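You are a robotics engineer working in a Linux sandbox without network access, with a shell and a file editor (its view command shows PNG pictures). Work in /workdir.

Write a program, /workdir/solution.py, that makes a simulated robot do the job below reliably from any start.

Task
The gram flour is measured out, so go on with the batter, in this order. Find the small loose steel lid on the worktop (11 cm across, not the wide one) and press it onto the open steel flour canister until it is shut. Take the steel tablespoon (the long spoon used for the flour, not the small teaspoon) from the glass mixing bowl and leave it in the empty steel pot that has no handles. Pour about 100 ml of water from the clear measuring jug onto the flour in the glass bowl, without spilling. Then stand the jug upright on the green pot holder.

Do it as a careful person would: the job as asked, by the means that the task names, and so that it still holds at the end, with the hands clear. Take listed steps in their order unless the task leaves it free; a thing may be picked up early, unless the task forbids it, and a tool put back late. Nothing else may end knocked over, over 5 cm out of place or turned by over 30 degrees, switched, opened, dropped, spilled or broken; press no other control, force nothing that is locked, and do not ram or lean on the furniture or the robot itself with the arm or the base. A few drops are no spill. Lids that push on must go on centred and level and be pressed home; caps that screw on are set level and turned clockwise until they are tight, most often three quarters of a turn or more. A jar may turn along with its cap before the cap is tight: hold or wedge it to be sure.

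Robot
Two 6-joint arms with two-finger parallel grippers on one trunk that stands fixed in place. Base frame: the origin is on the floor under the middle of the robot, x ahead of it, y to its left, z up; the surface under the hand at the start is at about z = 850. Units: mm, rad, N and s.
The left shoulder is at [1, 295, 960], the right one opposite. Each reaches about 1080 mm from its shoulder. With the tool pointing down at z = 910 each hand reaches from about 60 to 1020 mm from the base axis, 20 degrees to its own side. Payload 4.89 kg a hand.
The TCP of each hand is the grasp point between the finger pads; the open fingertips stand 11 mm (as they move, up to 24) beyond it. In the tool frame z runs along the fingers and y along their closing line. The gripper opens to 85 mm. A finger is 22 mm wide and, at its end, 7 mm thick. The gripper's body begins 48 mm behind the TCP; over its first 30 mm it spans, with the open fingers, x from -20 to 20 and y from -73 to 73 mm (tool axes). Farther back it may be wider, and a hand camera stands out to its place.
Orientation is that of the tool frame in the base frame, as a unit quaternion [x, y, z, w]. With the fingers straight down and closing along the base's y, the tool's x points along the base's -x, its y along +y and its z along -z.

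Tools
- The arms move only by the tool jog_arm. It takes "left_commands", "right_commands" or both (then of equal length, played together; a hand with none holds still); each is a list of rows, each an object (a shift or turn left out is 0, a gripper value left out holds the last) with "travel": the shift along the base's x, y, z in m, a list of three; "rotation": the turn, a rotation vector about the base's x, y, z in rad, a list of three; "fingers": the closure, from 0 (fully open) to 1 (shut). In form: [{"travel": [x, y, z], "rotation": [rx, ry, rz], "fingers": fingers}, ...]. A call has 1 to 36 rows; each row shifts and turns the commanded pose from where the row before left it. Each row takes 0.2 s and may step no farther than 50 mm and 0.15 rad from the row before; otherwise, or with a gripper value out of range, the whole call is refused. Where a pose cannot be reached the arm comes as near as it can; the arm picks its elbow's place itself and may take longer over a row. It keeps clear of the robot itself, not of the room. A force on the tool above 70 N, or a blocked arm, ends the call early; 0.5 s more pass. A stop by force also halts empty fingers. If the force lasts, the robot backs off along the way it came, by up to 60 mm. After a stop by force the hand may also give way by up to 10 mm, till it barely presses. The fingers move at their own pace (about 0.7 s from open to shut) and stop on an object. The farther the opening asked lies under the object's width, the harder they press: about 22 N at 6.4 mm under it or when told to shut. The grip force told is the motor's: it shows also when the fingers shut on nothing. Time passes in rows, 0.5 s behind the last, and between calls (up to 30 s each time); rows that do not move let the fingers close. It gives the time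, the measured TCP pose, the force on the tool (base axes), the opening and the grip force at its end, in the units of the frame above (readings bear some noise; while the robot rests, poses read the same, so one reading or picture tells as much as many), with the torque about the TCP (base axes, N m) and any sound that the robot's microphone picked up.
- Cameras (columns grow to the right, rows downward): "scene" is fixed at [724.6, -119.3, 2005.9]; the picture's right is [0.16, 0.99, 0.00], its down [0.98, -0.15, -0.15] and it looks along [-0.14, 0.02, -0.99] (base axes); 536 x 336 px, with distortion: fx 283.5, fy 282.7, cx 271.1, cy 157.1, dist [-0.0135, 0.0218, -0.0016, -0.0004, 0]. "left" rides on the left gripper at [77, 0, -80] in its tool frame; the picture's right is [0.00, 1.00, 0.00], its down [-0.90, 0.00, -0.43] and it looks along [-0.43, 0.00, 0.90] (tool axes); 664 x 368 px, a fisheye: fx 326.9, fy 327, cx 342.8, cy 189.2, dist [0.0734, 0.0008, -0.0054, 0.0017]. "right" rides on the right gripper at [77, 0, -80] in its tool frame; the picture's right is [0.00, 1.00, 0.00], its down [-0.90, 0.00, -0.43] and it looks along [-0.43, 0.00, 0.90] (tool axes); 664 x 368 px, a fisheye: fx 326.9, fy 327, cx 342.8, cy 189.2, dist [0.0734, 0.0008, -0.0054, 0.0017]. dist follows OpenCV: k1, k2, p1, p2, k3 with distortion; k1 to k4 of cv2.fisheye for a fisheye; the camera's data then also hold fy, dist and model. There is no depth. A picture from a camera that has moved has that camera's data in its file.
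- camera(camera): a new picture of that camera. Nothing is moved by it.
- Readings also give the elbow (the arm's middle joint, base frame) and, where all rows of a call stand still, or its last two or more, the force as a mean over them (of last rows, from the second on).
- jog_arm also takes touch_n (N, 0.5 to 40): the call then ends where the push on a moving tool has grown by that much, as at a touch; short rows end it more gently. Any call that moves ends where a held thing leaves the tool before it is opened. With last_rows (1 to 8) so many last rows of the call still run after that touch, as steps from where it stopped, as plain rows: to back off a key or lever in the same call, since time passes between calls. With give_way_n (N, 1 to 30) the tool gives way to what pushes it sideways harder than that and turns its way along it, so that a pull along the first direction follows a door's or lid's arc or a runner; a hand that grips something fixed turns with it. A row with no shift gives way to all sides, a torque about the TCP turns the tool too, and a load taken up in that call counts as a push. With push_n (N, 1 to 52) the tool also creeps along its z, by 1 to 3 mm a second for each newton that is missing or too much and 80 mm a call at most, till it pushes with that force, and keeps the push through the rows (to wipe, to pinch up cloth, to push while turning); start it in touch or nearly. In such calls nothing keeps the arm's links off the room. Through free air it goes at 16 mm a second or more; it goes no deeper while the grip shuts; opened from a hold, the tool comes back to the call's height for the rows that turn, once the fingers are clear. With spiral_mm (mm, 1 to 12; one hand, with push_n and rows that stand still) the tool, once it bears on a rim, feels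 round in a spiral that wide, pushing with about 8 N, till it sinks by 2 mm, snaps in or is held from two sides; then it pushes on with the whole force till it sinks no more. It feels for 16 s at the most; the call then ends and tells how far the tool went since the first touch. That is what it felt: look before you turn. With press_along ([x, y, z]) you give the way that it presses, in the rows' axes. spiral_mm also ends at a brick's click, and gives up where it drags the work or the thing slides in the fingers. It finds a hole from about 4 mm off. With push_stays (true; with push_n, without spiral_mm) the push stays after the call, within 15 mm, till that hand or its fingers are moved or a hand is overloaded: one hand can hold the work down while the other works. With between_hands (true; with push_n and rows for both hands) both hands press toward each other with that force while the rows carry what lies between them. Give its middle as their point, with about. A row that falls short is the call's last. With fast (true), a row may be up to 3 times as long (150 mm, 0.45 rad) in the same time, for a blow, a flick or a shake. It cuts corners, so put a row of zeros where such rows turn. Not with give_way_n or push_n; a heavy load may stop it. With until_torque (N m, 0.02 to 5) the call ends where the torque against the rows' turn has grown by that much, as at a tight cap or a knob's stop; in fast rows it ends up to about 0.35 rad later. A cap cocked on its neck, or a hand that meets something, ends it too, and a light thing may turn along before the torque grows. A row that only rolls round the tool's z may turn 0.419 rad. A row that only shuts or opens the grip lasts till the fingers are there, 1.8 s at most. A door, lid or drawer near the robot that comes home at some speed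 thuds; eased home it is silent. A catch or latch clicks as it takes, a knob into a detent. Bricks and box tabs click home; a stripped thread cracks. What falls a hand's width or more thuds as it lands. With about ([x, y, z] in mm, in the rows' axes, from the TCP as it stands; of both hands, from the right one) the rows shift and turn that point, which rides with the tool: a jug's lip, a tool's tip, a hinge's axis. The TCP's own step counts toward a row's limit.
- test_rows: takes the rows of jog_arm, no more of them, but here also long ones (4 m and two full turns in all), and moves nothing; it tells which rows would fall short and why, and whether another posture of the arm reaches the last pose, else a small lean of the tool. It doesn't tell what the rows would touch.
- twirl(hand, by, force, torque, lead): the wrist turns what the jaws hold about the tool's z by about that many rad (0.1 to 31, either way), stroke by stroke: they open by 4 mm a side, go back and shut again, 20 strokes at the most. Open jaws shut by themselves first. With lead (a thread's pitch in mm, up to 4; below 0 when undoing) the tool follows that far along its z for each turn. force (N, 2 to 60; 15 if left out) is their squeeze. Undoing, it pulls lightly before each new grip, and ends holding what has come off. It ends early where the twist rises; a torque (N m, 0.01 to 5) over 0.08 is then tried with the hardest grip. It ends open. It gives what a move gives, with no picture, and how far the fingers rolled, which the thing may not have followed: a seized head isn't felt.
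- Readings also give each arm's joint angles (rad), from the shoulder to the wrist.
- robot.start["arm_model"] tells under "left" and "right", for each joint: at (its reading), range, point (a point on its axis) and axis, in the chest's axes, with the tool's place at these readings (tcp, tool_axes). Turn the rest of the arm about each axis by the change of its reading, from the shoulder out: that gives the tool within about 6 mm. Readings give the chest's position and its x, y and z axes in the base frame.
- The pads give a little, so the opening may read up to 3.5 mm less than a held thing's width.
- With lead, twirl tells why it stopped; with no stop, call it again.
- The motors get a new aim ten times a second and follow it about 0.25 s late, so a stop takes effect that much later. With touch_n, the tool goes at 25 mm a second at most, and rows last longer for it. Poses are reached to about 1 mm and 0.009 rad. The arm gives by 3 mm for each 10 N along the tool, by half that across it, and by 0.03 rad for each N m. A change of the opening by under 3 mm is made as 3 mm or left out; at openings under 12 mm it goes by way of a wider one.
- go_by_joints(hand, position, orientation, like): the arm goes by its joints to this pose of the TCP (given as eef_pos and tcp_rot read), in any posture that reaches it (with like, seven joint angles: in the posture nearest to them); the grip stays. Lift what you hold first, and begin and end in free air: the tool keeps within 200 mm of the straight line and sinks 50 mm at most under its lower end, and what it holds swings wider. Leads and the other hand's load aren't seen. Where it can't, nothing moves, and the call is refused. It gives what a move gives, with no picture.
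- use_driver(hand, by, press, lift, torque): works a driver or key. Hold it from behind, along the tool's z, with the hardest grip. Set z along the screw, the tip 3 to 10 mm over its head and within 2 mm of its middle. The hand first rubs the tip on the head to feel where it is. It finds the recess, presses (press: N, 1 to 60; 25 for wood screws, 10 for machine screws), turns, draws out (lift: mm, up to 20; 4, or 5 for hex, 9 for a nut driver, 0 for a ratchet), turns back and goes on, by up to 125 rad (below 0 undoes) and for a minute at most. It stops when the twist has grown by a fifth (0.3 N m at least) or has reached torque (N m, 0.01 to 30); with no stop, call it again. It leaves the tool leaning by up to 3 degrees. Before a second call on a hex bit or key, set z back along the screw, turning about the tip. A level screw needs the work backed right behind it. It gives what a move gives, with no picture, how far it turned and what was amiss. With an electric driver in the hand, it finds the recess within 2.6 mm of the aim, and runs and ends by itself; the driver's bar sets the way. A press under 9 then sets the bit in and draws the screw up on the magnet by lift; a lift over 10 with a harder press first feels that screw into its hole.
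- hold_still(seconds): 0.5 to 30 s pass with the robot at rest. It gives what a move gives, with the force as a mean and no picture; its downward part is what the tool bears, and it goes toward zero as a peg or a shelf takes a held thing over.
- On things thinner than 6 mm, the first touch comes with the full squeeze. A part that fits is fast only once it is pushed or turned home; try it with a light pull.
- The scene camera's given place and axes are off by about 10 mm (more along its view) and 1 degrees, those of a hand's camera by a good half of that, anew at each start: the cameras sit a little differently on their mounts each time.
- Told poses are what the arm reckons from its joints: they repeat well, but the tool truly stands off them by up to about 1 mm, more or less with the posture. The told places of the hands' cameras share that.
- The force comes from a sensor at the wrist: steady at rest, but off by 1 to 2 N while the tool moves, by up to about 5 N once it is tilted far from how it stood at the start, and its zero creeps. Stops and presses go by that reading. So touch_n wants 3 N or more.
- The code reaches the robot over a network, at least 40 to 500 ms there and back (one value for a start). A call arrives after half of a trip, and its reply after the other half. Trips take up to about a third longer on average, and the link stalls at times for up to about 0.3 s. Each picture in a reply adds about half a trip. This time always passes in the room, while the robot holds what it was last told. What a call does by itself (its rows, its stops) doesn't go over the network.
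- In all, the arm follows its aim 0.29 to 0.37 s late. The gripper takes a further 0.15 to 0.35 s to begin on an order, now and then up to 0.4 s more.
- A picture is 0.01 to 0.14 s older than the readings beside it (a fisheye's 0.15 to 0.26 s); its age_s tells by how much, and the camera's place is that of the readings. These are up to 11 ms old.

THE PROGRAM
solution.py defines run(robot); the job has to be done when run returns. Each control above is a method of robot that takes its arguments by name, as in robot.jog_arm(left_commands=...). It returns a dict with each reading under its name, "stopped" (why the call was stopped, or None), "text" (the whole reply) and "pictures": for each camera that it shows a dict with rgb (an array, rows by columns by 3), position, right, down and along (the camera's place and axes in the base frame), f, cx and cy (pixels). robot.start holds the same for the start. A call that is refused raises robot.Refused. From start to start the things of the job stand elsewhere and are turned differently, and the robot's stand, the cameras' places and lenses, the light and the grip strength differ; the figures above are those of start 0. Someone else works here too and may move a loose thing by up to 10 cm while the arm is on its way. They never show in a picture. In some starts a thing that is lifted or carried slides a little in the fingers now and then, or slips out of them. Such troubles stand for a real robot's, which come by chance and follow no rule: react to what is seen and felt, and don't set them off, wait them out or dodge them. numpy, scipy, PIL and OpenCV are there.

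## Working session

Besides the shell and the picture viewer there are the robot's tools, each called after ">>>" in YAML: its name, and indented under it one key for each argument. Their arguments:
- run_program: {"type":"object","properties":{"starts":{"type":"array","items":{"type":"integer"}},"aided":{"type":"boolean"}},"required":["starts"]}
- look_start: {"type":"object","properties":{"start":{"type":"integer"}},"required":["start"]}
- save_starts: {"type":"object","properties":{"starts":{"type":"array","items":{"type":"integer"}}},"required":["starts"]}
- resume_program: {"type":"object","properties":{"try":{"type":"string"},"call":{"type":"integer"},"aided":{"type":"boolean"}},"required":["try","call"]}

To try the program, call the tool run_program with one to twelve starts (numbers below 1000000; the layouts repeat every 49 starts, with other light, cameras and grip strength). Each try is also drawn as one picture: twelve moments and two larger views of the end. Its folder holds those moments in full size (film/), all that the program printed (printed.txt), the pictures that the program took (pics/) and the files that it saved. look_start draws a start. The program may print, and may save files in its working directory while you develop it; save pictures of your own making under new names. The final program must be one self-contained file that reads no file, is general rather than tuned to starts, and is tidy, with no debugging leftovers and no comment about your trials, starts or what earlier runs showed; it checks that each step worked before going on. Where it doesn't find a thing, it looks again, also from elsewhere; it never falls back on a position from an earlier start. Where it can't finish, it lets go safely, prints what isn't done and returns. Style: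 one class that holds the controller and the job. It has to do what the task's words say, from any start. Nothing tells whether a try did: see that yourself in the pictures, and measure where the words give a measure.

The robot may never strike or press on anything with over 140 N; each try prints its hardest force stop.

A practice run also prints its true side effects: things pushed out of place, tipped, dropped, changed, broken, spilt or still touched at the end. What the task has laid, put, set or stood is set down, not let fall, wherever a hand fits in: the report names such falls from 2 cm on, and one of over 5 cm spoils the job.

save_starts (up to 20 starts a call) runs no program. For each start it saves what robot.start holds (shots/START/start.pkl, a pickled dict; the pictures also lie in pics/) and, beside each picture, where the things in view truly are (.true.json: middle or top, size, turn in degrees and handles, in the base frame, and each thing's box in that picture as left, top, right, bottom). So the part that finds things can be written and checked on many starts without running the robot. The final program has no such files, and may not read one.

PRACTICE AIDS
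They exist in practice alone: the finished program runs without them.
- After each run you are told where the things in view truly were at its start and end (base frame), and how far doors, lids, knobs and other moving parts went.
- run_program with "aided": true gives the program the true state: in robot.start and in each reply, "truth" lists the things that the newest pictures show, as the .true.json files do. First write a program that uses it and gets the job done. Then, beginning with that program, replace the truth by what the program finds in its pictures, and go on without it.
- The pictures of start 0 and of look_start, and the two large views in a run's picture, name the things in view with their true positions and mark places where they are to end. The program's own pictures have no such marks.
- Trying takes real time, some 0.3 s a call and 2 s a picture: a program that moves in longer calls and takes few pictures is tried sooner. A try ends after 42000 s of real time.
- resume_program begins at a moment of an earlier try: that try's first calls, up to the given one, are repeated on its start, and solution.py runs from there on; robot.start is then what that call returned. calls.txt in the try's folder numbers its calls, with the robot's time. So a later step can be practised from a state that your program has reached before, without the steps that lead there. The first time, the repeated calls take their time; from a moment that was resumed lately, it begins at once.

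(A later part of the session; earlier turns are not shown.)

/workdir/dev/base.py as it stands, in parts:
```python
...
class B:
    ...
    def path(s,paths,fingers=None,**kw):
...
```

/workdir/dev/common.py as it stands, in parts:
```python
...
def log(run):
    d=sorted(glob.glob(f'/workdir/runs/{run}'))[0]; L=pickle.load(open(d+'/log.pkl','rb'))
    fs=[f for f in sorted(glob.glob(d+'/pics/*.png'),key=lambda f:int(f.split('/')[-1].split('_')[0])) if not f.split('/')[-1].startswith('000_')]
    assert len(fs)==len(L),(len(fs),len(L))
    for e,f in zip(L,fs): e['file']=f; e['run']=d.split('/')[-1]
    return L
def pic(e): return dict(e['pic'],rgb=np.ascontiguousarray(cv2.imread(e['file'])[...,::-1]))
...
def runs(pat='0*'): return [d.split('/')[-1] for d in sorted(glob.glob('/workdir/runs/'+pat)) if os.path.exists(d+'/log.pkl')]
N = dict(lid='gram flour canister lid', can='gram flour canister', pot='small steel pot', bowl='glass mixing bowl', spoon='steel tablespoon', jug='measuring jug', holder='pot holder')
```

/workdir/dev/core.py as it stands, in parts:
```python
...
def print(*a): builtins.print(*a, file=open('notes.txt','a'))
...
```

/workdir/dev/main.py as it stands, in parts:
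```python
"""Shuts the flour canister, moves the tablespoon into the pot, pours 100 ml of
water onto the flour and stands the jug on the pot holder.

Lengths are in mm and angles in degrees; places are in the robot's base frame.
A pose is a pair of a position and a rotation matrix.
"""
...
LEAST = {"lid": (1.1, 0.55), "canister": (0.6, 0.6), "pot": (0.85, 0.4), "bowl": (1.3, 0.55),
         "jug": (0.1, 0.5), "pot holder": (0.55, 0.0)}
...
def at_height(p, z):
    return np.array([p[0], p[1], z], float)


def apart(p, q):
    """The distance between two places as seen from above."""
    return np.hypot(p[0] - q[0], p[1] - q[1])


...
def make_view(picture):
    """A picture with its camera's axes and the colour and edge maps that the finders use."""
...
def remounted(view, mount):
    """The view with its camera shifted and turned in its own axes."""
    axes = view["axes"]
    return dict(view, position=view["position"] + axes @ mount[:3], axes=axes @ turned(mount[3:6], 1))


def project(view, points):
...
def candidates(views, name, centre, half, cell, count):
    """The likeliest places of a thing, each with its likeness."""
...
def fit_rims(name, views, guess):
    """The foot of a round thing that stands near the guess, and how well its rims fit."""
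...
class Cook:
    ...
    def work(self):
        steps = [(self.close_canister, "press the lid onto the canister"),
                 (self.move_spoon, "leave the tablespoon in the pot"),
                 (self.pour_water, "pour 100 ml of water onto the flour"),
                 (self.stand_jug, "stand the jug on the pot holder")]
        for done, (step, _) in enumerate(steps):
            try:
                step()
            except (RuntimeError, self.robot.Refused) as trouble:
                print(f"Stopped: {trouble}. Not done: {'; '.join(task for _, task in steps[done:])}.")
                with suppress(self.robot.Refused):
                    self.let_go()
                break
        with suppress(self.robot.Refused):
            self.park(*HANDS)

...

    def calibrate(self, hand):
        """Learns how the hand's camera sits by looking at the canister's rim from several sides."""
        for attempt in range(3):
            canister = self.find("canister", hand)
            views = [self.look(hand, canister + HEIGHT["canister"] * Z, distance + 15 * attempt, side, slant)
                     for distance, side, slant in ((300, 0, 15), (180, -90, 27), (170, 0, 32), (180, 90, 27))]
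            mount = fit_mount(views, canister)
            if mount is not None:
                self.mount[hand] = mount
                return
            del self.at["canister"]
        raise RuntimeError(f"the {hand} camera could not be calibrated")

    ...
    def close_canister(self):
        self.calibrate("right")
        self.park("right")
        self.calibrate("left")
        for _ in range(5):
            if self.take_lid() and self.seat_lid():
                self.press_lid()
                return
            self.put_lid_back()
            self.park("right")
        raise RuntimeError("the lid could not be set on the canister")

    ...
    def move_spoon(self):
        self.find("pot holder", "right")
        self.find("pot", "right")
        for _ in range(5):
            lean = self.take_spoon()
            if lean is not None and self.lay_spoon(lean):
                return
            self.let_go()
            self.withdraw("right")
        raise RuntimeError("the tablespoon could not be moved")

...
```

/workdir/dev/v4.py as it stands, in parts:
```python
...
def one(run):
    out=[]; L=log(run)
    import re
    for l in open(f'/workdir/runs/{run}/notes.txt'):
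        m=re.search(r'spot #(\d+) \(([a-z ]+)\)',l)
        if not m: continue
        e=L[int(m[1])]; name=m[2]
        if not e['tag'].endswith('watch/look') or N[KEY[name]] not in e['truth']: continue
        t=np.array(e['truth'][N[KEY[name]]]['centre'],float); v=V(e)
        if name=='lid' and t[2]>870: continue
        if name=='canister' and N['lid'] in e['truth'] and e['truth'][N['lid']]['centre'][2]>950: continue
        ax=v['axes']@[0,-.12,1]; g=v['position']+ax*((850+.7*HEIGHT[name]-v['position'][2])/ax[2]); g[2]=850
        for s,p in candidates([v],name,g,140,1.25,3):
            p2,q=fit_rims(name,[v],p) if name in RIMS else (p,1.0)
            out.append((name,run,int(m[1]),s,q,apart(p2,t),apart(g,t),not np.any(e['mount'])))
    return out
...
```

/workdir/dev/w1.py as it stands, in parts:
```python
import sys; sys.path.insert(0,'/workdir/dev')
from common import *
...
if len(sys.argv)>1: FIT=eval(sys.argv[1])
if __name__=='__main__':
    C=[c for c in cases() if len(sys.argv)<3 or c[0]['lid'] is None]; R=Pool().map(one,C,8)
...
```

View /workdir/viz/a.png

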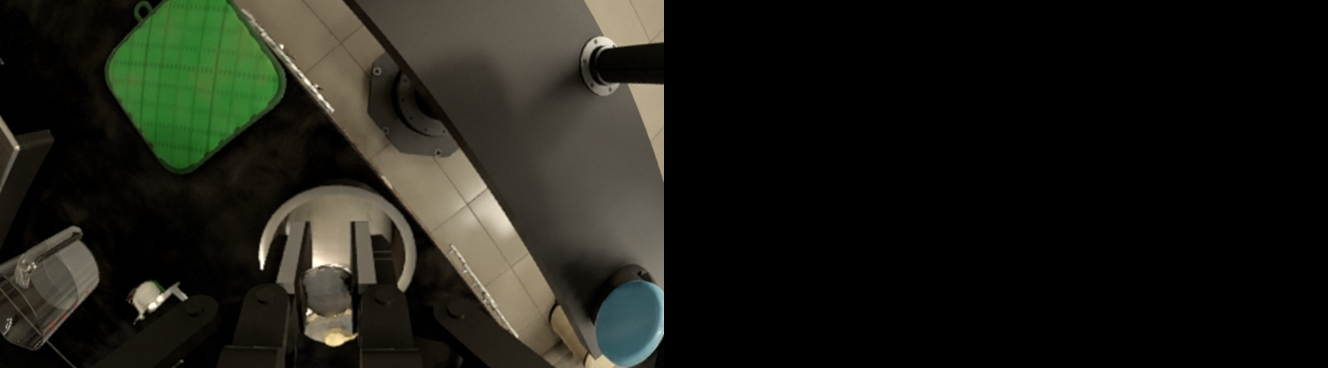

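```bash
cd /workdir; echo "spoon touch z:"; grep -h "touch lay_spoon" runs/0*/notes.txt | awk '{print int($6)}' | sort -n | uniq -c | tr '\n' ';'; echo; cd dev; cat > w2.py <<'EOF'
import sys; sys.path.insert(0,'/workdir/dev')
from common import *
import main as m
from multiprocessing import Pool
cv2.setNumThreads(1)
NM={'lid':N['lid'],'canister':N['can'],'pot':N['pot'],'bowl':N['bowl'],'jug':N['jug'],'pot holder':N['holder']}
def one(r):
    try: L=log(r)
    except AssertionError: return []
    out=[]; seen={}
    for e in L:
        if not e['tag'].endswith('watch/look') or not e['truth']: continue
        p=e['pic']; hit=p['position']+p['along']*(900-p['position'][2])/p['along'][2]
        c={n:np.array(e['truth'][t]['centre'],float) for n,t in NM.items() if t in e['truth']}
        tag=e['tag']; ok={'calibrate':['canister'],'take_lid':['canister','lid'],'take_spoon':['bowl'],'lay_spoon':['pot'],'find':['pot','pot holder'],'pour_water':['bowl','jug'],'stand_jug':['jug','pot holder']}[tag.split('/')[0]]
        c={n:x for n,x in c.items() if n in ok}
        if not c: continue
        n=min(c,key=lambda n:np.linalg.norm(m.project(dict(p,axes=np.column_stack([p['right'],p['down'],p['along']])),c[n])-[340,150]))
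        key=(tag.split('/')[0],n,e['cam'],c[n][2]>930); seen[key]=seen.get(key,0)+1
        if seen[key]!=2: continue
        v=m.remounted(m.make_view(pic(e)),e['mount']); g=m.at_height(c[n],862 if key[3] and n=='jug' else 850)
        C=m.candidates([v],n,g,140,1.25,3); good=[x for x in C if m.apart(x[1],g)<30]; bad=[x for x in C if m.apart(x[1],g)>=30]
        q=lambda x: m.fit_rims(n,[v],x[1])[1] if n in m.RIMS else 1.0
        rgb=v['rgb'].reshape(-1,3).astype(float); br=rgb[rgb.mean(1)>np.percentile(rgb.mean(1),90)].mean(0)
        out.append((n+('*' if key[3] and n=='jug' else ''),r,key[0],good[0][0] if good else -9,q(good[0]) if good else 0,bad[0][0],q(bad[0]),br[2]/br[0]))
    return out
if __name__=='__main__':
    R=sum(Pool().map(one,[r for r in runs('0[234]*') if r[:3] in ('023','029','030','038','040')]),[])
    for n in list(NM)+['jug*']:
        S=[x for x in R if x[0]==n]; print(n,len(S),m.LEAST[n.strip('*')],'median %.2f %.2f'%(np.median([x[3] for x in S]),np.median([x[4] for x in S])))
        f=lambda x:'%s %.2f q%.2f c%.2f'%(x[1].replace('_start',':'),x[3],x[4],x[7])
        print('   low score:','; '.join(f(x) for x in sorted(S,key=lambda x:x[3])[:4])); print('   low qual :','; '.join(f(x) for x in sorted(S,key=lambda x:x[4])[:4]))
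        print('   decoys   :','; '.join('%.2f q%.2f'%x[5:7] for x in sorted(S,key=lambda x:-x[5])[:5]))
EOF
time python3 w2.py
```

```text
spoon touch z:
      3 943;      5 944;      5 945;      6 947;     11 948;     14 949;     14 950;      6 951;      3 952;      1 959;      1 962;      1 967;      1 1001;
lid 60 (1.1, 0.55) median 2.03 0.94
   low score: 023:31 -9.00 q0.00 c1.03; 040:457 1.70 q0.92 c0.89; 029:14 1.80 q0.93 c0.89; 040:486 1.80 q0.93 c0.94
   low qual : 023:31 -9.00 q0.00 c1.03; 040:436 1.97 q0.90 c0.97; 030:32 1.99 q0.91 c1.04; 040:17 2.04 q0.91 c0.97
   decoys   : 0.69 q0.20; 0.68 q0.22; 0.68 q0.22; 0.67 q0.24; 0.67 q0.15
canister 180 (0.6, 0.6) median 1.23 0.93
   low score: 038:156 0.76 q0.96 c0.92; 023:21 0.86 q0.90 c0.86; 040:486 0.86 q0.95 c0.79; 040:457 0.89 q0.86 c0.93
   low qual : 029:6 0.97 q0.73 c0.95; 023:24 1.04 q0.75 c0.90; 030:11 1.27 q0.75 c1.02; 023:31 1.07 q0.77 c1.00
   decoys   : 0.41 q0.09; 0.38 q0.15; 0.38 q0.14; 0.37 q0.15; 0.37 q0.06
pot 116 (0.85, 0.4) median 2.01 0.97
   low score: 040:486 1.53 q0.98 c0.79; 040:457 1.57 q0.95 c0.93; 030:46 1.61 q0.95 c0.95; 030:30 1.65 q0.96 c0.93
   low qual : 040:445 1.90 q0.93 c1.03; 030:20 2.05 q0.94 c1.04; 038:65 1.79 q0.94 c0.96; 030:46 1.61 q0.95 c0.95
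   decoys   : 0.73 q0.23; 0.73 q0.24; 0.69 q0.30; 0.67 q0.23; 0.67 q0.25
bowl 115 (1.3, 0.55) median 2.14 0.82
   low score: 023:29 1.74 q0.83 c1.15; 023:29 1.74 q0.80 c1.16; 023:23 1.79 q0.81 c1.18; 023:23 1.80 q0.79 c1.15
   low qual : 030:36 2.15 q0.66 c0.99; 029:36 2.17 q0.69 c0.98; 038:303 2.10 q0.69 c1.06; 029:6 2.05 q0.70 c0.98
   decoys   : 1.57 q0.26; 1.41 q0.32; 1.37 q0.30; 1.37 q0.31; 1.37 q0.31
jug 58 (0.1, 0.5) median 1.01 0.77
   low score: 023:23 0.54 q0.73 c1.17; 030:20 0.61 q0.78 c1.13; 030:44 0.68 q0.74 c1.04; 040:468 0.71 q0.77 c1.09
   low qual : 023:27 0.93 q0.63 c1.08; 040:401 0.93 q0.68 c1.07; 040:445 0.75 q0.69 c1.13; 040:499 0.92 q0.70 c1.00
   decoys   : 0.32 q0.25; 0.24 q0.28; 0.24 q0.31; 0.24 q0.33; 0.23 q0.33
pot holder 114 (0.55, 0.0) median 0.97 1.00
   low score: 038:378 0.93 q1.00 c0.99; 038:339 0.93 q1.00 c1.05; 029:2 0.93 q1.00 c1.00; 029:2 0.93 q1.00 c1.00
   low qual : 023:21 0.98 q1.00 c0.91; 023:21 0.98 q1.00 c0.91; 023:22 0.98 q1.00 c0.97; 023:22 0.98 q1.00 c0.97
   decoys   : 0.54 q1.00; 0.54 q1.00; 0.53 q1.00; 0.53 q1.00; 0.53 q1.00
jug* 56 (0.1, 0.5) median 0.79 0.71
   low score: 029:36 0.28 q0.46 c1.01; 023:29 0.54 q0.78 c1.05; 038:92 0.63 q0.75 c0.96; 029:6 0.63 q0.74 c0.93
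   low qual : 029:36 0.28 q0.46 c1.01; 038:156 0.76 q0.62 c0.93; 030:20 0.81 q0.64 c1.04; 029:5 0.81 q0.64 c0.99
   decoys   : 0.55 q0.17; 0.40 q0.24; 0.39 q0.21; 0.38 q0.25; 0.38 q0.32
real	1m26.759s
user	2m37.906s
sys	0m2.071s
```

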